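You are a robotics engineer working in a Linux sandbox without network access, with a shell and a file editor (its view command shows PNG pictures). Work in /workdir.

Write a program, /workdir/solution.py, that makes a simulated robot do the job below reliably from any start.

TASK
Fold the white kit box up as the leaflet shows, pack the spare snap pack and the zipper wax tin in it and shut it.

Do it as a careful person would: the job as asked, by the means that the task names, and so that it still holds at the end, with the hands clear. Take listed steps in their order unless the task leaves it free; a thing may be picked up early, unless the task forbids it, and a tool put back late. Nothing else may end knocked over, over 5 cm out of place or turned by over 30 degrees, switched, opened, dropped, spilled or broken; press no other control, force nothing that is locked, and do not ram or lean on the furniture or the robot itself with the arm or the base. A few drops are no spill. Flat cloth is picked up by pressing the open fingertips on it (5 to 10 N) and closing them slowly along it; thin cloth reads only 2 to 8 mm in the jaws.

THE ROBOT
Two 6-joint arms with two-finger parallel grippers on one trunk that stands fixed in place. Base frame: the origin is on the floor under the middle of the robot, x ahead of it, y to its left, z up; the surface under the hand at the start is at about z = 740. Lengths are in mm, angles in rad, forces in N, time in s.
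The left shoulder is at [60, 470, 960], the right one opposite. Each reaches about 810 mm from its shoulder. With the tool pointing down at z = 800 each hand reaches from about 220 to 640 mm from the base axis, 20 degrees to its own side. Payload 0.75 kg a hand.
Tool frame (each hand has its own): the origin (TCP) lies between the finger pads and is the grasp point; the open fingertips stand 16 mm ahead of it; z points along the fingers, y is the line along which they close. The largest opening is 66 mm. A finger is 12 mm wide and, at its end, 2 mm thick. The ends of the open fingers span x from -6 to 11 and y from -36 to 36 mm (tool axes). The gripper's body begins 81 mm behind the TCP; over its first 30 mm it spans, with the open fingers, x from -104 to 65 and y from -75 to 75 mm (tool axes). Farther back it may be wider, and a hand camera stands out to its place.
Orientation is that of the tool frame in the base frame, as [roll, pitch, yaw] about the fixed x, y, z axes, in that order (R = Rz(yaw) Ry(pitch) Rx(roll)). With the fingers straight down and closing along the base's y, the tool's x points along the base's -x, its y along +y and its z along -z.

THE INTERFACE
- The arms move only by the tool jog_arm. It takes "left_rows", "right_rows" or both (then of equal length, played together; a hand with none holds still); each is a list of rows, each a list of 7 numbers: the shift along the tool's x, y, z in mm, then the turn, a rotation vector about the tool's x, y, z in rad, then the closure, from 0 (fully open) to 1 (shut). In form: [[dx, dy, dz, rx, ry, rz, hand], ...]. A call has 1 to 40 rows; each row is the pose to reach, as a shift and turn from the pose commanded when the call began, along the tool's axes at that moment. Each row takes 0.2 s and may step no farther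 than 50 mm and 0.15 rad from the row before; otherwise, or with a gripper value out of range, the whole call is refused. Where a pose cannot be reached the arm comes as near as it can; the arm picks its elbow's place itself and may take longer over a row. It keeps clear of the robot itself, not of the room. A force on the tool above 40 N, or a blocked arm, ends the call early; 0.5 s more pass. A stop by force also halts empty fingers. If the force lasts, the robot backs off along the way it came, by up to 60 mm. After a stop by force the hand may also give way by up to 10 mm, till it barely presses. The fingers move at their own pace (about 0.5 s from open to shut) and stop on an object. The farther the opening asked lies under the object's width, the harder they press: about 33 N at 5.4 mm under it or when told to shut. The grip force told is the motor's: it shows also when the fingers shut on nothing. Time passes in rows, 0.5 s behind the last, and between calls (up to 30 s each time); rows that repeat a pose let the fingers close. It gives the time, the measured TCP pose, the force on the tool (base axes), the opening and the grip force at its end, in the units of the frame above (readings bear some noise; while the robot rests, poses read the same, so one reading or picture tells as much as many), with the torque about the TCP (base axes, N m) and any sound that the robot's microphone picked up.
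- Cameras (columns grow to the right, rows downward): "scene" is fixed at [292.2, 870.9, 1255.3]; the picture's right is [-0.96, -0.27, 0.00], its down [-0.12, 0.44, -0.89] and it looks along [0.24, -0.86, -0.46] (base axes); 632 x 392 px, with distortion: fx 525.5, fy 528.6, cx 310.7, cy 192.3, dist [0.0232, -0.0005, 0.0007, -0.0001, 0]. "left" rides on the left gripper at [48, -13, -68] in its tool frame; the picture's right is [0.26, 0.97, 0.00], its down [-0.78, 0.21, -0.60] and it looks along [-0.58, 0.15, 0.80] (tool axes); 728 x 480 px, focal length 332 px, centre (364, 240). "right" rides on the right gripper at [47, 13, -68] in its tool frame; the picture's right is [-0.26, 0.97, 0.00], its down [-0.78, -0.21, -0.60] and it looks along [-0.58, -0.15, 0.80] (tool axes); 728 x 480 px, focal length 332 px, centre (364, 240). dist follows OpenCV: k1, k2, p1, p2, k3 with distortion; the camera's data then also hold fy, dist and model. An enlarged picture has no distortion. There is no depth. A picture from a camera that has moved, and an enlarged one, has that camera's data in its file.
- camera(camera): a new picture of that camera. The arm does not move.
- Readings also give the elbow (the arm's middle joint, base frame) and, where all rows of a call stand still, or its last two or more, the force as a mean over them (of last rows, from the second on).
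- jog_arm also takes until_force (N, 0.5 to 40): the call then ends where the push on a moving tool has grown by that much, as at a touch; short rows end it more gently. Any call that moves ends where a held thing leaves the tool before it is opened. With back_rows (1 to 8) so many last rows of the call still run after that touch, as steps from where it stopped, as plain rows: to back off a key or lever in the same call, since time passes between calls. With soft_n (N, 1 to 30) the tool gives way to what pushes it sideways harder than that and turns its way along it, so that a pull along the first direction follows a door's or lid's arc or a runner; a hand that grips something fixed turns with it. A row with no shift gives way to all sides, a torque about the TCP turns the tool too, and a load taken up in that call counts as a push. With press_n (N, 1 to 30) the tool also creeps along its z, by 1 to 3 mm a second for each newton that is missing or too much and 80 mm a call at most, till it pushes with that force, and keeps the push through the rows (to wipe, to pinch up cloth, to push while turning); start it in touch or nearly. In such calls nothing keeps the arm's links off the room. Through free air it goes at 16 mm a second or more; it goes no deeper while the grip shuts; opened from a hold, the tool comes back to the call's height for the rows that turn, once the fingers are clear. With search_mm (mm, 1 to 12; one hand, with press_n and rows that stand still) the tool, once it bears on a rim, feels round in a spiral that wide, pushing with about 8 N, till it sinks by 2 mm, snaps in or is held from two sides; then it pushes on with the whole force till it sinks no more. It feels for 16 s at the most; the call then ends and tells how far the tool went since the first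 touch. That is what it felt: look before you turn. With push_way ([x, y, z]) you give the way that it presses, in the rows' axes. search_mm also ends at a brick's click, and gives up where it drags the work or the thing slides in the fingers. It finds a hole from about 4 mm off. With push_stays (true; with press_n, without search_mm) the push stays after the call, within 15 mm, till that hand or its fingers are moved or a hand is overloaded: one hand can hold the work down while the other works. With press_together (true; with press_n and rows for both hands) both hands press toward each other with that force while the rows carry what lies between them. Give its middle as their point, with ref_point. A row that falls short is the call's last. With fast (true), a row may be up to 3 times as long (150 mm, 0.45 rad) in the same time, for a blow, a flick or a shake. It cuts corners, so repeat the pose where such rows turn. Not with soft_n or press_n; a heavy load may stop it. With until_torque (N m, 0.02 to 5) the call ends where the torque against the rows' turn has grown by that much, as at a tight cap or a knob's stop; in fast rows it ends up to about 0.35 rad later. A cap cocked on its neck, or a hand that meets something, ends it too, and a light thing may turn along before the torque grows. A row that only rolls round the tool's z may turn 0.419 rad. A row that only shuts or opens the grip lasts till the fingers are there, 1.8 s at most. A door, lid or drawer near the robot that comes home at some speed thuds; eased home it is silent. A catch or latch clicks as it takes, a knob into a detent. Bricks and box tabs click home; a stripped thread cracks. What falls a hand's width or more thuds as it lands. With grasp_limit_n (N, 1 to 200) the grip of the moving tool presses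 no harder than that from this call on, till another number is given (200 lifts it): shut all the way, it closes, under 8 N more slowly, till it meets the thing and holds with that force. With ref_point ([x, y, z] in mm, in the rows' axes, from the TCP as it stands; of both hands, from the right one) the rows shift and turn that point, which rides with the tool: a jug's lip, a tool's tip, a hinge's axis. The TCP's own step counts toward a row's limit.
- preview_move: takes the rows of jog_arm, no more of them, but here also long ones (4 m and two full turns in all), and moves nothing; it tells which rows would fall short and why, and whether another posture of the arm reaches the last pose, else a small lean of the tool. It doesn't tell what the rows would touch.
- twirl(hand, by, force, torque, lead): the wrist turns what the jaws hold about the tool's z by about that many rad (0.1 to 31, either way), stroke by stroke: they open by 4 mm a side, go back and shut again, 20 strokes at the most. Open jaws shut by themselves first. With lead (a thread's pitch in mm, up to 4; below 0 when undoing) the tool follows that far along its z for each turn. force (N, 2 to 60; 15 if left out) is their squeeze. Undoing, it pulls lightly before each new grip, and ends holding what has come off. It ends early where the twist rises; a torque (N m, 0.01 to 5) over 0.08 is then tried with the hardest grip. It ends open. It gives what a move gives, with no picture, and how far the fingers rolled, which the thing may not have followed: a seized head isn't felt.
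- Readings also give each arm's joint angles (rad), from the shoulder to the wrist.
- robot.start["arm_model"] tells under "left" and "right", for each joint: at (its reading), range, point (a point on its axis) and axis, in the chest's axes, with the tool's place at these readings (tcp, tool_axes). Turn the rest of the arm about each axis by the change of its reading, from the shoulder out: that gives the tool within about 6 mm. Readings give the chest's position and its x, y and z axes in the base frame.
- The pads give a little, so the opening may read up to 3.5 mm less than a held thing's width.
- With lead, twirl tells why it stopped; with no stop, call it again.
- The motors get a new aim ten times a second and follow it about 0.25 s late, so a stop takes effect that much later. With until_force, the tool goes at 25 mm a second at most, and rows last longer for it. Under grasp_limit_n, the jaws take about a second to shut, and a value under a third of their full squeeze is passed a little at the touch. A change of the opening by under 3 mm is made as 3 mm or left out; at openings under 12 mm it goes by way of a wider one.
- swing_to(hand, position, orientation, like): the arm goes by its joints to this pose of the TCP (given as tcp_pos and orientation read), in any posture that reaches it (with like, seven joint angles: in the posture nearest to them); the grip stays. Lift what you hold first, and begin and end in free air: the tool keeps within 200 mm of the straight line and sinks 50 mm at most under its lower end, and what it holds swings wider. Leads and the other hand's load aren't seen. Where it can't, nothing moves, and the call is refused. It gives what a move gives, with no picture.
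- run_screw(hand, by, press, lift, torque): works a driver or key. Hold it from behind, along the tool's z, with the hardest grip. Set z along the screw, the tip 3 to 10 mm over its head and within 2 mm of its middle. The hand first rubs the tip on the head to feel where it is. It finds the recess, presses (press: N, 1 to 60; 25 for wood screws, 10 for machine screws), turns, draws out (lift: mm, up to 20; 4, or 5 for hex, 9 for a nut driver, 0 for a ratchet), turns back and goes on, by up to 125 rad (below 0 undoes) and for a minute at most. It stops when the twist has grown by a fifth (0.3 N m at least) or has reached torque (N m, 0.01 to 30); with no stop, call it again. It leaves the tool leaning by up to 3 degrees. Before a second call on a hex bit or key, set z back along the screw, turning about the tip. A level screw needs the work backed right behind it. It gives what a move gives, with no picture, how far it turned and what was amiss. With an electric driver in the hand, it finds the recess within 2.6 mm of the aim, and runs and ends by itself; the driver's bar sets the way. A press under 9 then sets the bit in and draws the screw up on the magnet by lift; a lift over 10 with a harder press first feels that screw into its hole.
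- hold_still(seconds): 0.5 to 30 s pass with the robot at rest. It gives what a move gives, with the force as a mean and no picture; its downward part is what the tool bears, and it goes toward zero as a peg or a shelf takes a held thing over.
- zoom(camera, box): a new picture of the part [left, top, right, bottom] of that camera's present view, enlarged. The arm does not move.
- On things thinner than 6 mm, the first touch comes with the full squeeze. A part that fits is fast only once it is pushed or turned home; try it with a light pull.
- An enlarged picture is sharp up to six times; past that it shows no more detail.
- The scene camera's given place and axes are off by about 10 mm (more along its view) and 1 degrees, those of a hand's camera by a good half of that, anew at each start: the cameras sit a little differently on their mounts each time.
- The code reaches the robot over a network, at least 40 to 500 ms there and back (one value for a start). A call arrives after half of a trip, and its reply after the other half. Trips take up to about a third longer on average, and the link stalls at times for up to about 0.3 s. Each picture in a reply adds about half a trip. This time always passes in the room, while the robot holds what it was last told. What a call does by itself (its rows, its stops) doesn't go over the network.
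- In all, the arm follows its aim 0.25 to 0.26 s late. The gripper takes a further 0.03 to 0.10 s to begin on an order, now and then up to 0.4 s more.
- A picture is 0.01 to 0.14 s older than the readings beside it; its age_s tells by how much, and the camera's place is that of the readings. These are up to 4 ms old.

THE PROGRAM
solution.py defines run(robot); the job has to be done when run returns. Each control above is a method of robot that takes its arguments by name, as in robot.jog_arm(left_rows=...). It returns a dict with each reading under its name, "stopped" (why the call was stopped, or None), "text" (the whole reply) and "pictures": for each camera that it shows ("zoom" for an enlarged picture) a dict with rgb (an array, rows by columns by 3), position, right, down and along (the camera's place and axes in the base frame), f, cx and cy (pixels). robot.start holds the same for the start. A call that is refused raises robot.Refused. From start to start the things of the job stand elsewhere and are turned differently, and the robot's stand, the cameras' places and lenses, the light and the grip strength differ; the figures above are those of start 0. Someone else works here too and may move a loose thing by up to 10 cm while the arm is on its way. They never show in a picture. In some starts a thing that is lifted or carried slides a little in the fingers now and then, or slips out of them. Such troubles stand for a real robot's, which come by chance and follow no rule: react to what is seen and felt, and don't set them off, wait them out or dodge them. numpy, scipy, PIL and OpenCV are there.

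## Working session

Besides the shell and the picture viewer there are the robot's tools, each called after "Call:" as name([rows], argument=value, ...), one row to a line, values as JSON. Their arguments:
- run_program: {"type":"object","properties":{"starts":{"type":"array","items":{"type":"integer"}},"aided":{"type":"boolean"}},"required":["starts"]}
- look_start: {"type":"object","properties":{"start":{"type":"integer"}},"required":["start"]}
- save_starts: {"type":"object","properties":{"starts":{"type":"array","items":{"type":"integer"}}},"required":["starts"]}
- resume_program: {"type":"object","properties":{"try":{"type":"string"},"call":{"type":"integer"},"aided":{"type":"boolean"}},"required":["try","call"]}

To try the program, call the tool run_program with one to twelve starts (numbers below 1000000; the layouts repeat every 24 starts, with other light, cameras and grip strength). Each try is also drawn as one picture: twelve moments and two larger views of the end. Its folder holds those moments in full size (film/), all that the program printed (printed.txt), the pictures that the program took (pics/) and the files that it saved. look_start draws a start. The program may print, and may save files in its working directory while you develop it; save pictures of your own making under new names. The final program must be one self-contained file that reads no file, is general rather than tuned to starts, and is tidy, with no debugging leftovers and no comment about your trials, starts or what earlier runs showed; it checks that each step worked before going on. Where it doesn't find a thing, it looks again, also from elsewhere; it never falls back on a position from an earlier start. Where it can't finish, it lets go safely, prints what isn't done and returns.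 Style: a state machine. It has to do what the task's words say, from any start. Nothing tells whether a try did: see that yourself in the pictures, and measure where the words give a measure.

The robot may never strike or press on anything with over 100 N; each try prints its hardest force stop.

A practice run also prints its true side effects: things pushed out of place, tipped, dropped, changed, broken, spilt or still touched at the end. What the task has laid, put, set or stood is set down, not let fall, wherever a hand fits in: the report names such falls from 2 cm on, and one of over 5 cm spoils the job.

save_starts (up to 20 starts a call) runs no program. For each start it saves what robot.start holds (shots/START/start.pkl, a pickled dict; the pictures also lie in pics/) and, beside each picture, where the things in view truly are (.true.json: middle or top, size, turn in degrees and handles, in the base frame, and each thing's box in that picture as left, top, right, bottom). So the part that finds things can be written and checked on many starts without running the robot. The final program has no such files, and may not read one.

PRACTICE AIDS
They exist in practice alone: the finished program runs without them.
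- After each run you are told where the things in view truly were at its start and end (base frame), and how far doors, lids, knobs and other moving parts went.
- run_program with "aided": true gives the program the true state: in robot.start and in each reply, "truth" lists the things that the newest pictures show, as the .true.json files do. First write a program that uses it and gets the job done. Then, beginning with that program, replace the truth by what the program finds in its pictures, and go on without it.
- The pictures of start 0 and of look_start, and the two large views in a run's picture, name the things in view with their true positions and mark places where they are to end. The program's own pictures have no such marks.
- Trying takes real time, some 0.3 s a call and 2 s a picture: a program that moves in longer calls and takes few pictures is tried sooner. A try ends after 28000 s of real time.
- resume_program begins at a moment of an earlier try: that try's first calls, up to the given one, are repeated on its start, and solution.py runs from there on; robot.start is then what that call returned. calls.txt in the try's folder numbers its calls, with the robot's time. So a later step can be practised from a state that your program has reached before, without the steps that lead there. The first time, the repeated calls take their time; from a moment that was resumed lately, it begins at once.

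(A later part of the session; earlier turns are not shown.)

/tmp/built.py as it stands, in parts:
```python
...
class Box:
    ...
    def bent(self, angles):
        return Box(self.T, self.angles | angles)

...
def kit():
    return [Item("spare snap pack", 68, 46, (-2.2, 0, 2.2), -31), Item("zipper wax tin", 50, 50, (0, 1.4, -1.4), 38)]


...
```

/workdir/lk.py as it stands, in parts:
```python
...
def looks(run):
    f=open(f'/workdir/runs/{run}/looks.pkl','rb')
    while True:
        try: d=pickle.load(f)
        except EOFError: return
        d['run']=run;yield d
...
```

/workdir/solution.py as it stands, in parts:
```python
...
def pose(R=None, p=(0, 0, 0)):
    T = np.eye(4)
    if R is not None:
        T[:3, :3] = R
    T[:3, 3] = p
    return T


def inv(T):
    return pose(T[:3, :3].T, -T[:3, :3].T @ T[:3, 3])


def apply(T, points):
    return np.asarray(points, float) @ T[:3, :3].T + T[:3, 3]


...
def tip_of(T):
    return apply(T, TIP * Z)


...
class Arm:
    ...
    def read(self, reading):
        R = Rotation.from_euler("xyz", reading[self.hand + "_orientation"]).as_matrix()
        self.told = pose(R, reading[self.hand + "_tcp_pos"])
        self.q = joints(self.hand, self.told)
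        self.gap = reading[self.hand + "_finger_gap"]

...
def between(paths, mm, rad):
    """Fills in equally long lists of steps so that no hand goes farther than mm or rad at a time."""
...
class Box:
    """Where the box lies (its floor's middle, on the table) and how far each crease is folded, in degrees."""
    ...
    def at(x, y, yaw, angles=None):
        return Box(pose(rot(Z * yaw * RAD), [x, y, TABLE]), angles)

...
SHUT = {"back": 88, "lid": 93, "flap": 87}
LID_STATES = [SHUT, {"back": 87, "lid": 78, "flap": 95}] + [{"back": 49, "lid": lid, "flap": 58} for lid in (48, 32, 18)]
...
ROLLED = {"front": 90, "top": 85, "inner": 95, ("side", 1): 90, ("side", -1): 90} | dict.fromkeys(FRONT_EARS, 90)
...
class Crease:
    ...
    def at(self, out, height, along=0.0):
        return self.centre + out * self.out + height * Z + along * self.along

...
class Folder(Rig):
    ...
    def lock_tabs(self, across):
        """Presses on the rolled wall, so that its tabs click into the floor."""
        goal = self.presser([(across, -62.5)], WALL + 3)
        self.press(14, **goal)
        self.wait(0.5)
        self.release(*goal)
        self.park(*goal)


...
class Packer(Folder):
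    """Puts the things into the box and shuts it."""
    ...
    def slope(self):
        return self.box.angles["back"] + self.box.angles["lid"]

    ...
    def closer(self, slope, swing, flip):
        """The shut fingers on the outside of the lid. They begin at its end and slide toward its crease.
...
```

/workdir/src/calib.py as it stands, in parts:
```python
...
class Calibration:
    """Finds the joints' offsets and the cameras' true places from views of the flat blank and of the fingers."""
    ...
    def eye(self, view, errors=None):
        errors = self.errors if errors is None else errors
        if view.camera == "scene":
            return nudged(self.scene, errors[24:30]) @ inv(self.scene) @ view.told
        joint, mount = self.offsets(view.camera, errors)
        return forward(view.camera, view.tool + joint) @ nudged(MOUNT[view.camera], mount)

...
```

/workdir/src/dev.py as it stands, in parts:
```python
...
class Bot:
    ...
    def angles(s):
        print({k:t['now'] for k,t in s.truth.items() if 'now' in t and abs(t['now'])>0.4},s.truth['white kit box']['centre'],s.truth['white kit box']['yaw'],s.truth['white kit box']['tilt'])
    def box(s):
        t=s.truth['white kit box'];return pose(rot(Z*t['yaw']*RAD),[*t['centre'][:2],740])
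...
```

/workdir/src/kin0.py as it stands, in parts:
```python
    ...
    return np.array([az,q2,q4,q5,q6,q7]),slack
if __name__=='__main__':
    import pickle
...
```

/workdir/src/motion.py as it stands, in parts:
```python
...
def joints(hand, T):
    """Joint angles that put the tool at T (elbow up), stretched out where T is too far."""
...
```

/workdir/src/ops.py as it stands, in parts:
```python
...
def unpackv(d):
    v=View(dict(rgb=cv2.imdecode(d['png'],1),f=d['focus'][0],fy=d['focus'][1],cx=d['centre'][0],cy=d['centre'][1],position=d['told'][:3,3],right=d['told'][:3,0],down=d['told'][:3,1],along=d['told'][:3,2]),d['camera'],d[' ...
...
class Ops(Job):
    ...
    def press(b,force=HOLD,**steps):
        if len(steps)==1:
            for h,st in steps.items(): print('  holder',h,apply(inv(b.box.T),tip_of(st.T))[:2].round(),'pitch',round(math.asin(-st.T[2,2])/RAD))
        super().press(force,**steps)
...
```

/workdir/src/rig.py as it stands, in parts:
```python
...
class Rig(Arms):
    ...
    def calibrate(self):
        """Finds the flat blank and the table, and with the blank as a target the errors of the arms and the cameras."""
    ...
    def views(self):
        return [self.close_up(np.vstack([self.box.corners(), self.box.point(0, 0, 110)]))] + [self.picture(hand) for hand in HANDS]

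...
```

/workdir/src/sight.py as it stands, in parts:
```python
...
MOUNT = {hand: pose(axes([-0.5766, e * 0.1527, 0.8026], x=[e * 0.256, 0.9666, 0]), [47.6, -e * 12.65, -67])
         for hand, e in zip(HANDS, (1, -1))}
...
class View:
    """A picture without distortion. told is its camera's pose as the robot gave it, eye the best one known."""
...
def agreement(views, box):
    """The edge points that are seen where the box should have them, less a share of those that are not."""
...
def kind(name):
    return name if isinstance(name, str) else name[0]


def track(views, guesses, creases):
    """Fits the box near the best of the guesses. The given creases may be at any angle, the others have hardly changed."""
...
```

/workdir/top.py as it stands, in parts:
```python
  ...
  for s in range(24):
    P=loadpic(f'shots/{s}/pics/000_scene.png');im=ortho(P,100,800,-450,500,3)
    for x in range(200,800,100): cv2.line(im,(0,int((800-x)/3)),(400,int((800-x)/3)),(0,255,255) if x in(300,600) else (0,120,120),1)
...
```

```bash
cd /workdir; cmp solution.py keep/solution_098.py && echo same; for r in runs/079_* runs/092_*; do echo -n "$(basename $r | cut -c10-): "; awk '/folding back/{f=1} f&&/^look/{s=""; for(i=1;i<=NF;i++) if($i~/^(back|lid|est:)/) s=s" "$i; printf "%s |", s; f=0} /^#-- lowering/{printf " L"}' $r/log.txt; echo; done; grep -n "^REACH\|^DIPS\|^SWINGS\|^STATIONS\|^LID_STATES" -A2 solution.py | cut -c1-220 | head -30; sed -n 1518,1544p solution.py; cat keep/lid_stub.py
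```

```text
same
240000:  back=40 est: back=40 | L
240002:  back=40 est: back=40 | L L
240003:  back=40 est: back=40 | L
240005:  back=39 est: back=39 | L
240007:  back=40 est: back=41 | L
240008:  back=39 est: back=39 | L L
240009:  back=39 est: back=39 | L
240011:  back=40 est: back=40 | L
240013:  back=40 est: back=40 | L
240015:  back=39 est: back=39 | L
240017:  back=39 est: back=39 | L
240023:  back=38 est: back=38 | L
720002:  back=39 est: back=39 lid=-0 | L
720003:  back=40 est: back=41 lid=-1 | L
720005:  back=39 est: back=39 lid=1 | L
720008:  back=40 est: back=41 lid=-0 | L
720010:  back=39 est: back=39 lid=0 | L
720011:  back=40 est: back=39 lid=1 | L
720013:  back=39 est: back=39 lid=0 | L L
720014:  back=40 est: back=39 lid=3 |
720015:  back=40 est: back=40 lid=1 | L
720017:  back=39 est: back=39 lid=0 | L
720019:  back=39 est: back=39 lid=0 | L
720020:  back=39 est: back=40 lid=0 | L
1069:LID_STATES = [SHUT, {"back": 87, "lid": 78, "flap": 95}] + [{"back": 49, "lid": lid, "flap": 58} for lid in (48, 32, 18)]
1070-# How a front wall that has been rolled may stand: sprung back, or upright.
1071-ROLL_STATES = [{"front": front, "top": 35, "inner": inner} for front in (35, 50) for inner in (55, 75)]
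--
1477:SWINGS = (0, 10, -10, 20, -20, 30, -30)
1478-# Where the upper and the lower fingertip go to roll the front wall: how far in from its foot, and how high.
1479-ROLL = [(-96, 40, -97.2, 38.4), (-75, 68, -76.2, 66.4), (-53, 88, -81, 48), (-25, 101, -59, 52), (-1, 104, -36, 54), (19, 100, -18, 51),
--
1487:REACH = {"side": (WALL, (-80, 50), (43, -10)), "front": (116, (-74, 74), (43, 0)), "wing": (47.3, (184, 214), (35, 196)),
1488-         "flap": (45.8, (-61, 61), (34, -30)), "back": (178.2, (-76, 76), (165, 0))}
1489-# Where the box may lie for a step: how deep on the table, how turned against the edge, and how far to the left.
1490:STATIONS = {"side": ((52, 46, 58, 40), (-90, -95, -85), (50, 20, 80)),
1491-            "front": ((56, 50, 64, 44), (-8, -12, -4), (20, 0, 50, -20, 80)),
1492-            "roll": ((60, 75, 50), (-8, -12, -4), (20, 0, 50, -20, 80)),
--
1498:DIPS = (12, 8.5, 6)
1499-ALONG_EDGE = (0, 50, -50, 100, -100, 150, -150, 200, -200, 250, -250)
1500-
class Crease:
    """A level crease. Points are given from a place on it: so far out from it, and so high above it."""

    def __init__(self, box, name, along=0.0):
        parent, point, axis, _ = PANELS[name]
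        T = box.frames()[parent]
        self.axis = T[:3, :2] @ axis
        self.out = np.cross(Z, self.axis)
        self.along = T[:3, :2] @ np.abs(axis)
        self.centre = apply(T, lift(point)) + along * self.along

    def at(self, out, height, along=0.0):
        return self.centre + out * self.out + height * Z + along * self.along

    def around(self, radius, angle, behind=2.5, along=0.0):
        """A point behind the panel when that stands at the angle."""
        cosine, sine = math.cos(angle * RAD), math.sin(angle * RAD)
        return self.at(radius * cosine + behind * sine, radius * sine - behind * cosine, along)

    def facing(self, pitch, swing, flip):
        """The tool's axes with the fingers' faces along the crease, pointing down across it and by swing along it."""
        return pointing(heading_of(-self.out), pitch, flip) @ rot(Y * swing * RAD)

    def hand(self):
        """The hand on whose side the panel lies."""
        return "left" if self.out[1] > 0 else "right"

import sys; sys.path.insert(0,'/workdir/src')
from ops import *
done=set()
def tuck_flap(s,top):
    if not done:
        done.add(1)
        if MODE=='full':
            Job.tuck_flap(s,top);s.turn_lid(TUCK_SLOPE-4,20,[0])
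        if MODE=='deep': s.turn_lid(176,20,[0,2,4]);s.wait(4)
        raise Stuck('injected')
    return Job.tuck_flap(s,top)
def turn_lid(s,slope,speed,forces):
    if done and s.lid_set:
        hand,turned=s.on_lid
        for x in np.linspace(s.slope(),slope,8)[1:-1]:
            Job.turn_lid(s,x,speed,[0]);s.probing=True;print('slope',round(x),end='');s.probe(hand);s.probing=False
    return Job.turn_lid(s,slope,speed,forces)
Ops.tuck_flap=tuck_flap
MODE='deep'
#Ops.turn_lid=turn_lid
def run(robot):
    auto(robot,[('092_start720005',532,'lower'),('092_start720008',542,'lower'),('092_start720015',526,'lower'),('092_start720019',516,'lower')])
```

```bash
cd /workdir && sed -n 1489,1497p solution.py; python - <<'E'
import cv2,glob,numpy as np
rows=[]
for r,lo,hi in (('runs/099_start840021',400,530),('runs/098_start960018',400,530)):
    fs=sorted(glob.glob(r+'/pics/*.png'),key=lambda f:int(f.split('/')[-1].split('_')[0]))
    z=[fs[k+1] for k,f in enumerate(fs[:-1]) if 'scene' in f and 'zoom' in fs[k+1] and lo<int(f.split('/')[-1].split('_')[0])<hi][:6]
    ims=[]
    for f in z:
        im=cv2.resize(cv2.imread(f),(316,196),interpolation=cv2.INTER_AREA);cv2.putText(im,r[-6:]+' '+f.split('/')[-1],(3,14),0,.45,(0,255,0),1);ims.append(im)
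    while len(ims)<6: ims.append(ims[0]*0)
    rows+= [np.hstack(ims[:3]),np.hstack(ims[3:])]
cv2.imwrite('pics/m.png',np.vstack(rows))
E
```

```text
# Where the box may lie for a step: how deep on the table, how turned against the edge, and how far to the left.
STATIONS = {"side": ((52, 46, 58, 40), (-90, -95, -85), (50, 20, 80)),
            "front": ((56, 50, 64, 44), (-8, -12, -4), (20, 0, 50, -20, 80)),
            "roll": ((60, 75, 50), (-8, -12, -4), (20, 0, 50, -20, 80)),
            "wing": ((180, 186, 174), (90, 95, 85), (0, 30, -30, 60)),
            "flap": ((122, 116, 104, 92), (20, 16, 12), (-50, -20, -80, 10)),
            "back": ((116, 122, 104, 92, 80), (20, 16, 12, 8), (-50, -20, -80, 10)),
            "lid": ((120, 100, 150), (10, 20, 0, -15), (0, -40, 40, 80))}
# How far below the table's top a finger goes in under a panel's edge: the deepest that there is room for.
```

View /workdir/pics/m.png

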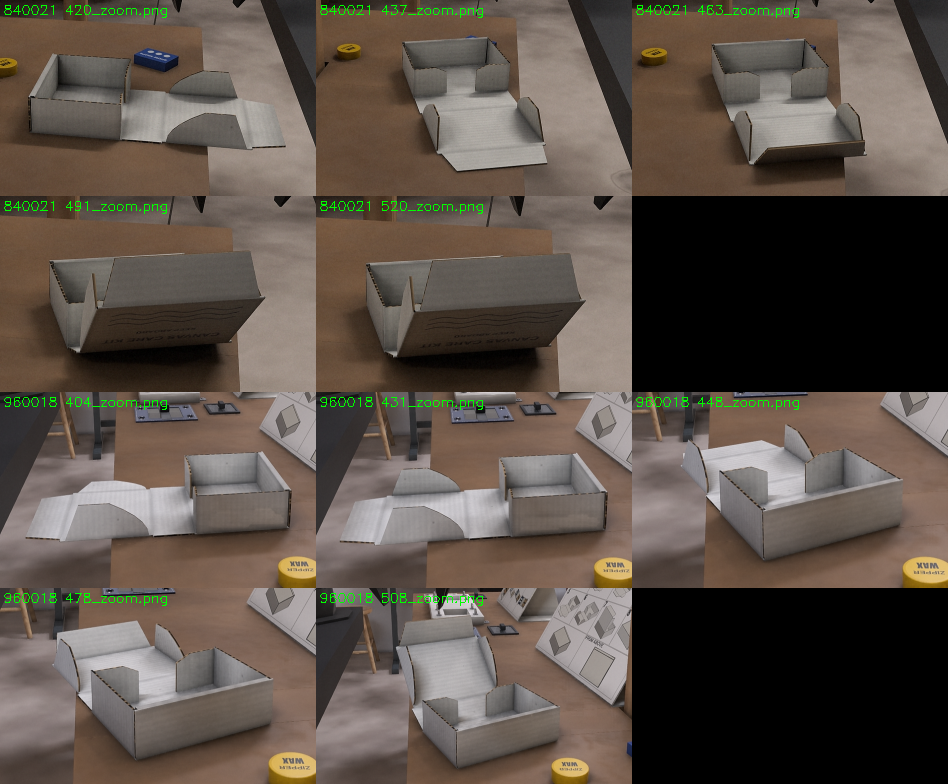

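```bash
cd /workdir && cat > t65.py <<'E'
import sys; sys.path.insert(0,'keep')
from solution_098 import *
np.set_printoptions(precision=0,suppress=True)
for ls,B,L in ((24,22,24),(30,27,30),(16,28,16)):
    p=Packer.__new__(Packer);p.lid_set=ls
    p.box=Box.at(440,-68,19,dict(Box.at(0,0,0).angles)|ROLLED|{'back':B,'lid':L,'flap':50})
    S=np.linspace(p.slope(),149,2+round(abs(149-p.slope())/3))[1:]
    way=[p.closer(p.slope()-15,0,90)]+[p.closer(s,0,90) for s in S]
    rows=between({'l':way},8,0.06)['l']
    print(ls,len(rows),[tuple((apply(inv(p.box.T),tip_of(r.T))[1:]-[66.65,0]).round().astype(int).tolist()) for r in rows[::3]],'row39',apply(inv(p.box.T),tip_of(rows[38].T))[1:]-[66.65,0])
for pos,o in (([445.0,-30.5,881.9],[-2.332,0.005,-2.765]),([365.7,157.5,820.0],[-2.142,-0.009,-2.772])):
    T=pose(Rotation.from_euler('xyz',o).as_matrix(),pos);print(apply(inv(p.box.T),tip_of(T))-[0,66.65,0],np.degrees(np.arcsin(-T[2,2])))
print(apply(inv(p.box.T),tip_of(way[0].T))-[0,66.65,0])
E
python t65.py; sed -n 1132,1171p solution.py; sed -n 1215,1255p solution.py
```

```text
24 55 [(147, 70), (135, 89), (124, 108), (115, 117), (106, 125), (93, 127), (77, 120), (63, 112), (51, 103), (41, 92), (32, 81), (25, 68), (18, 60), (8, 62), (-1, 63), (-6, 69), (-18, 79), (-34, 86), (-51, 89)] row39 [12. 62.]
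30 49 [(133, 92), (119, 108), (105, 124), (89, 119), (75, 113), (62, 104), (51, 95), (42, 85), (34, 73), (29, 62), (22, 58), (13, 61), (4, 62), (-2, 62), (-14, 74), (-31, 84), (-51, 89)] row39 [-2. 63.]
16 57 [(148, 73), (136, 91), (124, 110), (116, 119), (106, 128), (95, 133), (80, 129), (64, 121), (51, 112), (39, 102), (29, 90), (22, 78), (16, 65), (7, 62), (-1, 63), (-6, 71), (-15, 80), (-27, 86), (-41, 89)] row39 [10. 62.]
[ 18. -44. 131.] 43.613075476381056
[  4. 157.  71.] 32.72606844179036
[ -2. 152.  66.]
    def fit_blank(self, view, box, mm):
        doubt = spread(view.eye[:3, 3] - box.T[:3, 3], 10, 0.04) + np.diag([15, 15, 0.1, 0.001, 0.001, 0.05]) ** 2
        return Fit([view], box, doubt, mm=mm)

    def calibrate(self):
        """Finds the flat blank and the table, and with the blank as a target the errors of the arms and the cameras."""
        self.park(*HANDS)
        calibration, views = self.calibration, [self.picture(camera) for camera in ("scene", *HANDS)]
        guesses = [guess for view in views for guess in search_box(view, self.box, 400, 180)[:2]]
        fit, guess = max(((self.fit_blank(views[0], guess, 30), guess) for guess in guesses), key=lambda pair: pair[0].count)
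        if fit.share < 0.5:
            raise Stuck("the flat box is not to be seen")
        calibration.fits = [fit]
        self.box = calibration.solve(guess)
        self.room = Room([self.picture("scene")], self.box)
        first = self.fit_blank(self.close_up(self.box.corners()), self.box, 10)
        calibration.fits = [first]
        for hand in HANDS:
            views = []
            for step in self.viewpoints(hand, 4):
                self.travel(**{hand: step})
                views.append(self.picture(hand))
                fit = self.fit_blank(views[-1], self.box, 50)
                if fit.share > 0.7 and fit.count > 90:
                    calibration.fits.append(fit)
                    self.box = calibration.solve(self.box)
            calibration.fingers[hand] = fit_fingers(views, self[hand].gap)
            self.park(hand)
        again = self.close_up(self.box.corners())
        again.eye = first.views[0].eye @ inv(first.views[0].told) @ again.told
        if Fit([again], first.box, np.eye(6) * 1e-8, mm=2).share < max(0.45, 0.7 * first.share):
            raise Stuck("the box was moved while the cameras were being set up")
        self.box = calibration.solve(self.box)
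        for hand in HANDS:
            self[hand].offset = calibration.offsets(hand)[0]
        views = [self.picture(camera) for camera in ("scene", *HANDS)] + [copy.copy(fit.views[0]) for fit in calibration.fits[1:]]
        for view in views:
            view.eye = calibration.eye(view)
        self.room = Room(views, self.box)

    def views(self):
        return [self.close_up(np.vstack([self.box.corners(), self.box.point(0, 0, 110)]))] + [self.picture(hand) for hand in HANDS]

    def follow(self):
        """Finds the box near where it should be, and how far the creases are bent that have been worked on."""
        views = self.views()
        others = [self.box.bent(angles) for angles in LID_STATES * ("lid" in self.unsure) + ROLL_STATES * ("inner" in self.unsure)]
        fit = track(views, [self.box] + others, self.unsure)
        if fit.share > 0.45:
            self.box, self.unsure = fit.box.level(), []
            return views[1:]
        return None

    def look(self):
        """Finds the box, wherever it has got to, and the things to pack."""
        scene = self.picture("scene")
        elsewhere = itertools.chain([scene], self.look_around([self.box.T[:3, 3]]))
        expected = self.box
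        while not (views := self.follow()):
            self.box = expected
            if not (view := next(elsewhere, None)):
                self.unsure = [crease for crease, angle in self.box.angles.items() if angle or crease in self.unsure]
                raise Stuck("the box is not to be seen")
            self.box = find_again([view] + [self.picture(hand) for hand in HANDS], expected).box.level()
        self.spot_items([scene] + views)

    def confirm(self):
        """Makes sure that nobody has moved the box while the hands were on their way. A doubt that proved idle is not raised again."""
        if self.doubted and self.box.apart(self.doubted) < 8:
            return
        fit = Fit([self.close_up(self.box.corners())], self.box, ON_TABLE, mm=8)
        if fit.expected > 80 and (fit.share < 0.36 or fit.box.apart(self.box) > 12):
            self.doubted = self.box
            raise Stuck("the box seems to have been moved")

    def spot_items(self, views):
        for item in self.items:
            self.spot(item, views)

    # -- moving through free air
```

```bash
cd /workdir && sed -n 464,489p solution.py; sed -n 700,722p solution.py; sed -n 743,763p solution.py; sed -n 1066,1111p solution.py; cat runs/099_start840021/pics/579_left.json | tr -d ' \n'; echo; cat runs/099_start840021/pics/576_zoom.json | tr -d ' \n'; echo; cat runs/099_start840021/pics/575_scene.json | tr -d ' \n'; echo; ls runs/099_start840021/pics | grep png | head -30 | tr '\n' ' '; ls runs/099_start840021/pics | grep png | awk -F_ '$1>455 && $1<570' | tr '\n' ' '; echo; ls runs/098_start960018/pics | grep png | awk -F_ '$1>470 && $1<600' | tr '\n' ' '
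```

```text
class View:
    """A picture without distortion. told is its camera's pose as the robot gave it, eye the best one known."""

    def __init__(self, picture, camera, tool=None):
        self.camera, self.tool = camera, tool
        self.focus = np.array([picture["f"], picture.get("fy", picture["f"])], float)
        self.centre = np.array([picture["cx"], picture["cy"]], float)
        self.rgb = np.asarray(picture["rgb"])
        if picture.get("dist") is not None:
            lens = np.array([[self.focus[0], 0, self.centre[0]], [0, self.focus[1], self.centre[1]], [0, 0, 1]])
            self.rgb = cv2.undistort(self.rgb, lens, np.array(picture["dist"], float))
        R = Rotation.from_matrix(np.column_stack([picture["right"], picture["down"], picture["along"]])).as_matrix()
        self.eye = self.told = pose(R, picture["position"])
        self.size = np.array(self.rgb.shape[1::-1])
        self.smooth = cv2.GaussianBlur(self.rgb.astype("f4"), (0, 0), 0.8)
        self.white = np.percentile(self.smooth[..., 2], 92)
        dark = (self.smooth.max(-1) < 0.33 * self.white).astype("u1")
        self.hidden = cv2.dilate(cv2.morphologyEx(dark, cv2.MORPH_OPEN, np.ones((9, 9))), np.ones((9, 9)))
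        red, _, blue = self.smooth.transpose(2, 0, 1)
        self.pallor = (blue - 0.6 * red * np.median((blue / (red + 1))[blue >= self.white])) / (0.4 * self.white)
        self.shade = np.where(self.hidden, np.nan, self.pallor)

    def project(self, points):
        q = apply(inv(self.eye), points)
        return np.where(q[..., 2:] > 20, self.centre + self.focus * q[..., :2] / np.maximum(q[..., 2:], 20), -1e4)


def kind(name):
    return name if isinstance(name, str) else name[0]


def track(views, guesses, creases):
    """Fits the box near the best of the guesses. The given creases may be at any angle, the others have hardly changed."""
    def fit(box, mm):
        loose = {crease: 1.5 for crease, angle in box.angles.items() if angle and crease not in ("top", "inner")}
        found = Fit(views, box, ON_TABLE, loose | dict.fromkeys(creases, 6), mm, 0.003)
        return agreement(found.views, found.box), found
    score, best = max((fit(box, 20) for box in guesses), key=lambda option: option[0])
    for crease in creases * min(2, len(creases)):
        angles = np.arange(*RANGES[kind(crease)], 3.0)
        others = [best.box.bent({crease: angle}) for angle in angles if abs(angle - best.box.angles[crease]) > 8]
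        rough, other = max(((agreement(best.views, box), box) for box in others), key=lambda option: option[0])
        if rough > score - 15:
            more, found = fit(other, 6)
            if more > score + 20:
                score, best = more, found
    return best


class Calibration:
    """Finds the joints' offsets and the cameras' true places from views of the flat blank and of the fingers."""

    def __init__(self, scene):
        self.scene = scene.told
        self.doubt = np.concatenate([JOINT_DOUBT, MOUNT_DOUBT] * 2 + [SCENE_DOUBT])
        self.errors = np.zeros(30)
        self.fits, self.fingers = [], {}

    def offsets(self, hand, errors=None):
        """The errors of a hand's joint readings and of its camera's mount."""
        errors = self.errors if errors is None else errors
        return errors[:24].reshape(2, 2, 6)[HANDS.index(hand)]

    def eye(self, view, errors=None):
        errors = self.errors if errors is None else errors
        if view.camera == "scene":
            return nudged(self.scene, errors[24:30]) @ inv(self.scene) @ view.told
        joint, mount = self.offsets(view.camera, errors)
        return forward(view.camera, view.tool + joint) @ nudged(MOUNT[view.camera], mount)

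HOLD, SLIDE = 13.0, 10.0
# How a lid that has been let go may stand: shut, ajar with its flap inside, or sprung open.
SHUT = {"back": 88, "lid": 93, "flap": 87}
LID_STATES = [SHUT, {"back": 87, "lid": 78, "flap": 95}] + [{"back": 49, "lid": lid, "flap": 58} for lid in (48, 32, 18)]
# How a front wall that has been rolled may stand: sprung back, or upright.
ROLL_STATES = [{"front": front, "top": 35, "inner": inner} for front in (35, 50) for inner in (55, 75)]
ROLL_STATES.append({"front": 90, "top": 85, "inner": 95})
PARKED = {hand: Step(holding(pointing(-e * 65, 74, 0), TIP * Z, [330, e * 220, 980]), OPEN) for hand, e in zip(HANDS, (1, -1))}


class Rig(Arms):
    """The two arms and the cameras, with what is known of the table and the box."""

    def __init__(self, robot):
        super().__init__(robot)
        self.scene = View(robot.start["pictures"]["scene"], "scene")
        self.calibration = Calibration(self.scene)
        self.box, self.room = Box.at(450, 0, 0), None
        self.unsure, self.doubted = [], None
        self.items = kit()

    @property
    def obstacles(self):
        return np.vstack([np.empty((0, 3))] + [apply(item.T, item.points) for item in self.lying_about()])

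    def lying_about(self):
        return [item for item in self.items if item.T is not None and not item.packed]

    # -- looking

    def picture(self, camera):
        picture = self.take(self.robot.camera(camera=camera))["pictures"][camera]
        view = View(picture, camera, self[camera].q if camera in HANDS else None)
        view.eye = self.calibration.eye(view)
        return view

    def close_up(self, points, margin=25):
        """An enlarged picture of the points from the scene camera."""
        self.scene.eye = self.calibration.eye(self.scene)
        pixels = self.scene.project(points)
        low, high = pixels.min(0) - margin, pixels.max(0) + margin
        frame = np.r_[low, high].clip(0, np.tile(self.scene.size, 2))
        view = View(self.take(self.robot.zoom(camera="scene", box=[int(c) for c in frame]))["pictures"]["zoom"], "scene")
        view.eye = self.calibration.eye(view)
        return view

{"position":[289.5,277.4,1044.2],"right":[0.7583,0.6464,-0.0846],"down":[0.4374,-0.4083,0.8012],"along":[0.4833,-0.6446,-0.5924],"f":331.6,"cx":364.0,"cy":240.0,"age_s":0.034}
{"position":[347.0,880.0,1175.2],"right":[-0.9833,-0.182,0.0],"down":[-0.0663,0.3584,-0.9312],"along":[0.1695,-0.9157,-0.3645],"f":1703.0,"cx":88.6,"cy":107.1,"age_s":0.068}
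{"position":[347.0,880.0,1175.2],"right":[-0.9833,-0.182,0.0],"down":[-0.0663,0.3584,-0.9312],"along":[0.1695,-0.9157,-0.3645],"f":525.5,"cx":310.7,"cy":192.3,"fy":528.6,"dist":[0.0232,-0.0005,0.0007,-0.0001,0],"model":"radial","age_s":0.114}
000_left.png 000_right.png 000_scene.png 004_scene.png 005_left.png 006_right.png 007_scene.png 008_zoom.png 011_left.png 014_left.png 019_left.png 022_left.png 028_right.png 030_right.png 034_right.png 037_right.png 041_zoom.png 042_scene.png 043_left.png 044_right.png 045_scene.png 046_zoom.png 047_left.png 048_right.png 052_zoom.png 064_scene.png 065_zoom.png 066_left.png 067_right.png 068_left.png 462_scene.png 463_zoom.png 464_left.png 465_right.png 468_zoom.png 490_scene.png 491_zoom.png 492_left.png 493_right.png 496_zoom.png 500_right.png 502_right.png 510_zoom.png 519_scene.png 520_zoom.png 521_left.png 522_right.png 525_zoom.png 529_right.png 536_scene.png 537_zoom.png 538_left.png 539_right.png 542_zoom.png 544_right.png 546_right.png 552_zoom.png 559_scene.png 560_zoom.png 561_left.png 562_right.png 565_zoom.png 
477_scene.png 478_zoom.png 479_left.png 480_right.png 483_zoom.png 507_scene.png 508_zoom.png 509_left.png 510_right.png 513_zoom.png 517_right.png 519_right.png 529_zoom.png 536_scene.png 537_zoom.png 538_left.png 539_right.png 542_zoom.png 546_right.png 555_scene.png 556_zoom.png 557_left.png 558_right.png 561_zoom.png 563_right.png 565_right.png 571_zoom.png 580_scene.png 581_zoom.png 582_left.png 583_right.png 586_zoom.png 597_scene.png 598_zoom.png 599_left.png 
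```

```bash
cd /workdir && cat > replay.py <<'E'
"""offline replay of a built run's pictures: calibration, then looks"""
import sys,glob,json,importlib; sys.path.insert(0,'keep')
import numpy as np,cv2
S=importlib.import_module(sys.argv[1] if __name__=='__main__' and len(sys.argv)>1 else 'solution_098')
np.set_printoptions(precision=1,suppress=True,linewidth=200)
def load(f):
    d=json.load(open(f[:-3]+'json'));d['rgb']=cv2.imread(f)[...,::-1].copy();return d
class A: gap=66.;offset=np.zeros(6)
class R(S.Job):
    def __init__(s,run):
        s.fs=sorted(glob.glob(run+'/pics/*.png'),key=lambda f:int(f.split('/')[-1].split('_')[0]))
        s.scene=S.View(load(run+'/pics/000_scene.png'),'scene');s.calibration=S.Calibration(s.scene)
        s.box=S.Box.at(450,0,0);s.unsure=[];s.items=S.kit();s.k=3;s.arm={h:A() for h in S.HANDS}
    def seek(s,n): s.k=[int(f.split('/')[-1].split('_')[0]) for f in s.fs].index(n)
    def nxt(s,name,cam):
        f=s.fs[s.k];s.k+=1;assert name in f,(name,f)
        v=S.View(load(f),cam)
        if cam!='scene': v.tool=S.joints(cam,v.told@S.inv(S.MOUNT[cam]))
        v.eye=s.calibration.eye(v);return v
    def picture(s,c): return s.nxt(c,c)
    def close_up(s,*a): return s.nxt('zoom','scene')
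    def park(s,*a): pass
    def travel(s,**k): pass
    def viewpoints(s,h,n): return [0]*n
if __name__=='__main__':
    import pickle
    out=[]
    for run,n,pos in (('runs/099_start840021',491,(440,-68,19)),('runs/098_start960018',508,(438,-68,19))):
        r=R(run);r.calibrate();print(run,r.box.T[:2,3],r.box.yaw)
        ang={k:(90 if S.kind(k) in('side','ear') else 96 if S.kind(k)=='wing' else 0) for k in r.box.angles}|S.ROLLED|{'flap':55,'back':40}
        b=S.Box.at(*pos,ang);r.seek(n);v=r.views()
        for name,extra in (('now',[]),('new',[{'back':22,'lid':24}]),('far',[{'back':12,'lid':36}])):
            f=S.track(v,[b]+[b.bent(a) for a in S.LID_STATES+extra],['back','lid'])
            print(name,f.box.T[:2,3],round(f.box.yaw),{k:round(f.box.angles[k]) for k in('back','lid','flap')},round(f.share,2),round(S.agreement(f.views,f.box)))
E
time python replay.py
```

```text
runs/099_start840021 [438.1  42.3] -12.983852235754082
now [438.7 -67.8] 19 {'back': 33, 'lid': 8, 'flap': 57} 0.71 519
new [438.  -66.2] 19 {'back': 23, 'lid': 23, 'flap': 54} 0.79 604
far [438.  -66.4] 19 {'back': 22, 'lid': 24, 'flap': 53} 0.79 603
runs/098_start960018 [467.1  25.8] 8.461855973751916
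now [439.8 -72.5] 20 {'back': 23, 'lid': 23, 'flap': 56} 0.81 747
new [439.7 -72.8] 20 {'back': 20, 'lid': 27, 'flap': 54} 0.83 766
far [439.9 -72.8] 20 {'back': 19, 'lid': 28, 'flap': 55} 0.83 754
real	0m55.946s
user	0m55.734s
sys	0m0.408s
```

```bash
cd /workdir && python - <<'E'
import glob
def sub(old,new):
    hits=[f for f in glob.glob('src/*.py') if old in open(f).read()]
    assert len(hits)==1,(old,hits)
    t=open(hits[0]).read();open(hits[0],'w').write(t.replace(old,new));print(hits)
sub('''# How a lid that has been let go may stand: shut, ajar with its flap inside, or sprung open.''','''# How a lid that has been let go may stand: shut, ajar with its flap inside, sprung open, or buckled at its crease.''')
sub('''LID_STATES = [SHUT, {"back": 87, "lid": 78, "flap": 95}] + [{"back": 49, "lid": lid, "flap": 58} for lid in (48, 32, 18)]''','''LID_STATES = [SHUT, {"back": 87, "lid": 78, "flap": 95}]
LID_STATES += [{"back": back, "lid": lid, "flap": 58} for back, lid in ((49, 48), (49, 32), (49, 18), (22, 24))]''')
sub('self.press(14, **goal)','self.press(18, **goal)')
E
python build.py; diff solution.py keep/solution_098.py; cp solution.py keep/solution_106.py
cat > t66.py <<'E'
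import sys; sys.path.insert(0,'src'); sys.argv[0]='mock'
from ops import *
import glob
from multiprocessing import Pool
def one(f):
    out=[];F=open(f,'rb')
    while True:
        try: d=pickle.load(F)
        except EOFError: break
        if 'lid' not in d['creases']: continue
        v=[unpackv(x) for x in d['views']];r=[]
        for states in (LID_STATES[:-1],LID_STATES):
            b=track(v,[d['before']]+[d['before'].bent(a) for a in states],d['creases']).box.angles;r.append((round(b['back']),round(b['lid'])))
        t=(round(d['true'].get('back',0)),round(d['true'].get('lid',0)))
        out.append((t,*r))
    return f,out
with Pool(4) as p:
    n=0
    for f,out in p.imap(one,sorted(glob.glob('runs/09[2-7]_*/looks.pkl'))):
        n+=len(out);print(f[5:20],len(out),[o for o in out if o[1]!=o[2] or abs(o[0][0]-o[2][0])>6 or abs(o[0][1]-o[2][1])>6])
print(n)
E
nproc; time timeout 560 python t66.py
```

```text
['src/rig.py']
['src/rig.py']
['src/craft.py']
2336 lines; longest 139
1067c1067
< # How a lid that has been let go may stand: shut, ajar with its flap inside, sprung open, or buckled at its crease.
---
> # How a lid that has been let go may stand: shut, ajar with its flap inside, or sprung open.
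1069,1070c1069
< LID_STATES = [SHUT, {"back": 87, "lid": 78, "flap": 95}]
< LID_STATES += [{"back": back, "lid": lid, "flap": 58} for back, lid in ((49, 48), (49, 32), (49, 18), (22, 24))]
---
> LID_STATES = [SHUT, {"back": 87, "lid": 78, "flap": 95}] + [{"back": 49, "lid": lid, "flap": 58} for lid in (48, 32, 18)]
1828c1827
<         self.press(18, **goal)
---
>         self.press(14, **goal)
2
092_start720002 3 []
092_start720003 3 []
092_start720005 3 []
092_start720008 3 []
092_start720010 5 [((90, 49), (85, 56), (85, 56))]
092_start720011 3 []
092_start720013 3 []
092_start720014 1 []
092_start720015 3 []
092_start720017 3 []
092_start720019 3 []
092_start720020 4 []
093_start720014 2 []
094_start720019 3 []
095_start720019 4 [((51, 51), (56, 44), (56, 44))]
096_start720005 4 []
097_start720015 4 []
54
real	5m30.658s
user	10m45.063s
sys	0m0.696s
```

```bash
cd /workdir; cmp solution.py keep/solution_106.py && echo "is build 106"
```

```text
is build 106
```

Call:
run_program(starts=[600000,600003,600004,600007,600009,600012,600014,600016,600018,600021,600022,600023])

```text
start 600000: the program ran to its end; ended at 1109 s after 546 calls; force stops 0; side effects: none; picture: runs/106_start600000/film.png
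truly, at the start (base frame, mm): white kit box middle [441.0, 39.0, 741.0], turned -12.0 degrees; spare snap pack middle [490.0, -372.0, 749.0], turned -129.0 degrees; white kit box inside top [441.0, 41.0, 743.0], turned -12.0 degrees; zipper wax tin middle [463.0, -247.0, 749.0], turned -159.0 degrees; white kit box left side middle [329.0, 62.0, 741.0], turned to -0.0 degrees (shut 90.0, open 0.0); white kit box left front ear middle [310.0, -28.0, 741.0], turned to -0.0 degrees (shut 90.0, open 0.0); white kit box left back ear middle [348.0, 153.0, 741.0], turned to 0.0 degrees (shut 90.0, open 0.0); white kit box front wall middle [421.0, -53.0, 741.0], turned to -0.0 degrees (shut 90.0, open 0.0); white kit box back wall middle [460.0, 132.0, 741.0], turned to -0.0 degrees (shut 90.0, open 0.0); white kit box wall top middle [415.0, -83.0, 741.0], turned to -0.0 degrees (shut 90.0, open 0.0); white kit box inner wall middle [409.0, -113.0, 741.0], turned to -0.0 degrees (shut 90.0, open 0.0); white kit box left lid wing middle [378.0, 242.0, 741.0], turned to 0.0 degrees (shut 90.0, open 0.0); white kit box right side middle [552.0, 16.0, 741.0], turned to 0.0 degrees (shut 90.0, open 0.0); white kit box lid middle [478.0, 219.0, 741.0], turned to 0.0 degrees (shut 90.0, open 0.0); white kit box right front ear middle [533.0, -75.0, 741.0], turned to -0.0 degrees (shut 90.0, open 0.0); white kit box right back ear middle [571.0, 107.0, 741.0], turned to 0.0 degrees (shut 90.0, open 0.0)
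truly, at the end (base frame, mm): white kit box middle [441.0, -65.0, 741.0], turned 20.0 degrees; white kit box wall top middle [463.0, -125.0, 797.0], turned to 89.1 degrees (shut 90.0, open 0.0); white kit box left side middle [360.0, -95.0, 769.0], turned to 89.8 degrees (shut 90.0, open 0.0); white kit box left lid wing middle [363.0, -89.0, 773.0], turned to 92.3 degrees (shut 90.0, open 0.0); white kit box front wall middle [464.0, -128.0, 769.0], turned to 89.5 degrees (shut 90.0, open 0.0); white kit box inner wall middle [462.0, -121.0, 769.0], turned to 90.1 degrees (shut 90.0, open 0.0); white kit box lid middle [438.0, -59.0, 793.0], turned to 94.9 degrees (shut 90.0, open 0.0); white kit box lid flap middle [460.0, -117.0, 768.0], turned to 84.9 degrees (shut 90.0, open 0.0); white kit box back wall middle [417.0, -2.0, 769.0], turned to 87.9 degrees (shut 90.0, open 0.0); white kit box right side middle [522.0, -35.0, 769.0], turned to 89.7 degrees (shut 90.0, open 0.0)
truly, parts that move: white kit box left side turns from 90 (shut) to 0 (open) degrees: -0 at the start, -0 to 148.3 on the way, 89.8 at the end; white kit box left front ear turns from 90 (shut) to 0 (open) degrees: -0 at the start, -33.7 to 157.9 on the way, 89.6 at the end; white kit box left back ear turns from 90 (shut) to 0 (open) degrees: 0 at the start, -33.7 to 159.3 on the way, 89.6 at the end; white kit box front wall turns from 90 (shut) to 0 (open) degrees: -0 at the start, -0.1 to 90.4 on the way, 89.5 at the end; white kit box back wall turns from 90 (shut) to 0 (open) degrees: -0 at the start, -2.9 to 90.5 on the way, 87.9 at the end; white kit box wall top turns from 90 (shut) to 0 (open) degrees: -0 at the start, -0 to 97.8 on the way, 89.1 at the end; white kit box inner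 wall turns from 90 (shut) to 0 (open) degrees: -0 at the start, -0 to 100.3 on the way, 90.1 at the end; white kit box left lid wing turns from 90 (shut) to 0 (open) degrees: 0 at the start, 0 to 163.8 on the way, 92.3 at the end
The box is folded, packed and shut.

start 600003: the program ran to its end; ended at 1246 s after 555 calls; force stops 0; side effects: none; picture: runs/106_start600003/film.png
truly, at the start (base frame, mm): white kit box middle [427.0, 3.0, 741.0], turned -2.0 degrees; spare snap pack middle [462.0, -292.0, 749.0], turned 83.0 degrees; white kit box inside top [427.0, 5.0, 743.0], turned -2.0 degrees; zipper wax tin middle [380.0, -239.0, 749.0], turned -59.0 degrees; white kit box left back ear middle [316.0, 99.0, 741.0], turned to 0.0 degrees (shut 90.0, open 0.0); white kit box left side middle [313.0, 7.0, 741.0], turned to 0.0 degrees (shut 90.0, open 0.0); white kit box back wall middle [430.0, 97.0, 741.0], turned to -0.0 degrees (shut 90.0, open 0.0); white kit box left lid wing middle [331.0, 192.0, 741.0], turned to 0.0 degrees (shut 90.0, open 0.0); white kit box left front ear middle [310.0, -86.0, 741.0], turned to -0.0 degrees (shut 90.0, open 0.0); white kit box lid middle [433.0, 186.0, 741.0], turned to 0.0 degrees (shut 90.0, open 0.0); white kit box front wall middle [424.0, -91.0, 741.0], turned to -0.0 degrees (shut 90.0, open 0.0); white kit box wall top middle [423.0, -122.0, 741.0], turned to -0.0 degrees (shut 90.0, open 0.0); white kit box right back ear middle [544.0, 92.0, 741.0], turned to 0.0 degrees (shut 90.0, open 0.0); white kit box right side middle [541.0, -1.0, 741.0], turned to 0.0 degrees (shut 90.0, open 0.0); white kit box inner wall middle [422.0, -153.0, 741.0], turned to -0.0 degrees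 (shut 90.0, open 0.0); white kit box right lid wing middle [536.0, 186.0, 741.0], turned to 0.0 degrees (shut 90.0, open 0.0)
truly, at the end (base frame, mm): white kit box middle [389.0, -61.0, 741.0], turned 21.0 degrees; white kit box wall top middle [412.0, -121.0, 797.0], turned to 89.9 degrees (shut 90.0, open 0.0); white kit box left side middle [309.0, -92.0, 769.0], turned to 90.4 degrees (shut 90.0, open 0.0); white kit box left lid wing middle [313.0, -85.0, 773.0], turned to 96.2 degrees (shut 90.0, open 0.0); white kit box front wall middle [413.0, -124.0, 769.0], turned to 89.5 degrees (shut 90.0, open 0.0); white kit box inner wall middle [410.0, -117.0, 769.0], turned to 89.4 degrees (shut 90.0, open 0.0); white kit box lid flap middle [409.0, -113.0, 767.0], turned to 84.6 degrees (shut 90.0, open 0.0); white kit box lid middle [387.0, -55.0, 793.0], turned to 95.2 degrees (shut 90.0, open 0.0); white kit box back wall middle [366.0, 2.0, 769.0], turned to 87.9 degrees (shut 90.0, open 0.0); white kit box right side middle [470.0, -31.0, 769.0], turned to 90.5 degrees (shut 90.0, open 0.0); kit box leaflet middle [715.0, 212.0, 873.0], turned -88.0 degrees; blue window panel middle [385.0, 565.0, 753.0], turned -90.0 degrees
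truly, parts that move: white kit box left back ear turns from 90 (shut) to 0 (open) degrees: 0 at the start, -63.3 to 160.6 on the way, 89.5 at the end; white kit box left side turns from 90 (shut) to 0 (open) degrees: 0 at the start, 0 to 156.3 on the way, 90.4 at the end; white kit box back wall turns from 90 (shut) to 0 (open) degrees: -0 at the start, -2.6 to 90.5 on the way, 87.9 at the end; white kit box left lid wing turns from 90 (shut) to 0 (open) degrees: 0 at the start, 0 to 167 on the way, 96.2 at the end; white kit box left front ear turns from 90 (shut) to 0 (open) degrees: -0 at the start, -63.3 to 156.7 on the way, 89.6 at the end; white kit box lid turns from 90 (shut) to 0 (open) degrees: 0 at the start, -0.1 to 95.2 on the way, 95.2 at the end; white kit box front wall turns from 90 (shut) to 0 (open) degrees: -0 at the start, -0.5 to 90.4 on the way, 89.5 at the end; white kit box wall top turns from 90 (shut) to 0 (open) degrees: -0 at the start, -0 to 97.7 on the way, 89.9 at the end
The box is folded, packed and shut.

start 600004: the program ran to its end; ended at 1382 s after 610 calls; force stops 0; side effects: none; picture: runs/106_start600004/film.png
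truly, at the start (base frame, mm): white kit box middle [414.0, 114.0, 741.0], turned 136.0 degrees; spare snap pack middle [573.0, -359.0, 749.0], turned -75.0 degrees; white kit box inside top [413.0, 113.0, 743.0], turned 136.0 degrees; zipper wax tin middle [341.0, -246.0, 749.0], turned -121.0 degrees; white kit box right back ear middle [268.0, 127.0, 741.0], turned to 0.0 degrees (shut 90.0, open 0.0); white kit box back wall middle [349.0, 46.0, 741.0], turned to -0.0 degrees (shut 90.0, open 0.0); white kit box right side middle [332.0, 194.0, 741.0], turned to 0.0 degrees (shut 90.0, open 0.0); white kit box right lid wing middle [211.0, 51.0, 741.0], turned to 0.0 degrees (shut 90.0, open 0.0); white kit box lid middle [287.0, -18.0, 741.0], turned to -0.0 degrees (shut 90.0, open 0.0); white kit box right front ear middle [396.0, 260.0, 741.0], turned to -0.0 degrees (shut 90.0, open 0.0); white kit box front wall middle [480.0, 182.0, 741.0], turned to -0.0 degrees (shut 90.0, open 0.0); white kit box left back ear middle [432.0, -31.0, 741.0], turned to 0.0 degrees (shut 90.0, open 0.0); white kit box left side middle [497.0, 35.0, 741.0], turned to -0.0 degrees (shut 90.0, open 0.0); white kit box wall top middle [501.0, 205.0, 741.0], turned to -0.0 degrees (shut 90.0, open 0.0); white kit box left lid wing middle [359.0, -91.0, 741.0], turned to 0.0 degrees (shut 90.0, open 0.0); white kit box inner wall middle [522.0, 226.0, 741.0], turned to -0.0 degrees (shut 90.0, open 0.0)
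truly, at the end (base frame, mm): white kit box middle [394.0, -61.0, 741.0], turned 22.0 degrees; white kit box wall top middle [418.0, -120.0, 797.0], turned to 89.9 degrees (shut 90.0, open 0.0); white kit box left lid wing middle [319.0, -87.0, 775.0], turned to 98.1 degrees (shut 90.0, open 0.0); white kit box left side middle [313.0, -93.0, 769.0], turned to 90.0 degrees (shut 90.0, open 0.0); white kit box front wall middle [419.0, -123.0, 769.0], turned to 89.5 degrees (shut 90.0, open 0.0); white kit box inner wall middle [416.0, -116.0, 769.0], turned to 89.3 degrees (shut 90.0, open 0.0); white kit box lid flap middle [414.0, -112.0, 770.0], turned to 86.2 degrees (shut 90.0, open 0.0); white kit box lid middle [391.0, -54.0, 795.0], turned to 93.6 degrees (shut 90.0, open 0.0); white kit box right front ear middle [471.0, -98.0, 769.0], turned to 89.6 degrees (shut 90.0, open 0.0); white kit box back wall middle [368.0, 2.0, 769.0], turned to 88.0 degrees (shut 90.0, open 0.0); white kit box right back ear middle [423.0, 19.0, 769.0], turned to 91.6 degrees (shut 90.0, open 0.0); white kit box right lid wing middle [465.0, -27.0, 774.0], turned to 97.6 degrees (shut 90.0, open 0.0); white kit box right side middle [474.0, -28.0, 769.0], turned to 89.7 degrees (shut 90.0, open 0.0); kit box leaflet middle [715.0, 191.0, 873.0], turned -86.0 degrees; blue window panel middle [385.0, 565.0, 753.0], turned -90.0 degrees
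truly, parts that move: white kit box right back ear turns from 90 (shut) to 0 (open) degrees: 0 at the start, -29.2 to 158.8 on the way, 91.6 at the end; white kit box back wall turns from 90 (shut) to 0 (open) degrees: -0 at the start, -2.3 to 90.5 on the way, 88 at the end; white kit box right side turns from 90 (shut) to 0 (open) degrees: 0 at the start, 0 to 147.3 on the way, 89.7 at the end; white kit box right lid wing turns from 90 (shut) to 0 (open) degrees: 0 at the start, 0 to 165.7 on the way, 97.6 at the end; white kit box lid turns from 90 (shut) to 0 (open) degrees: -0 at the start, -0.1 to 93.6 on the way, 93.6 at the end; white kit box right front ear turns from 90 (shut) to 0 (open) degrees: -0 at the start, -29.3 to 161.1 on the way, 89.6 at the end; white kit box front wall turns from 90 (shut) to 0 (open) degrees: -0 at the start, -0.1 to 90.5 on the way, 89.5 at the end; white kit box left back ear turns from 90 (shut) to 0 (open) degrees: 0 at the start, -48.8 to 159.7 on the way, 92.3 at the end
The box is folded, packed and shut.

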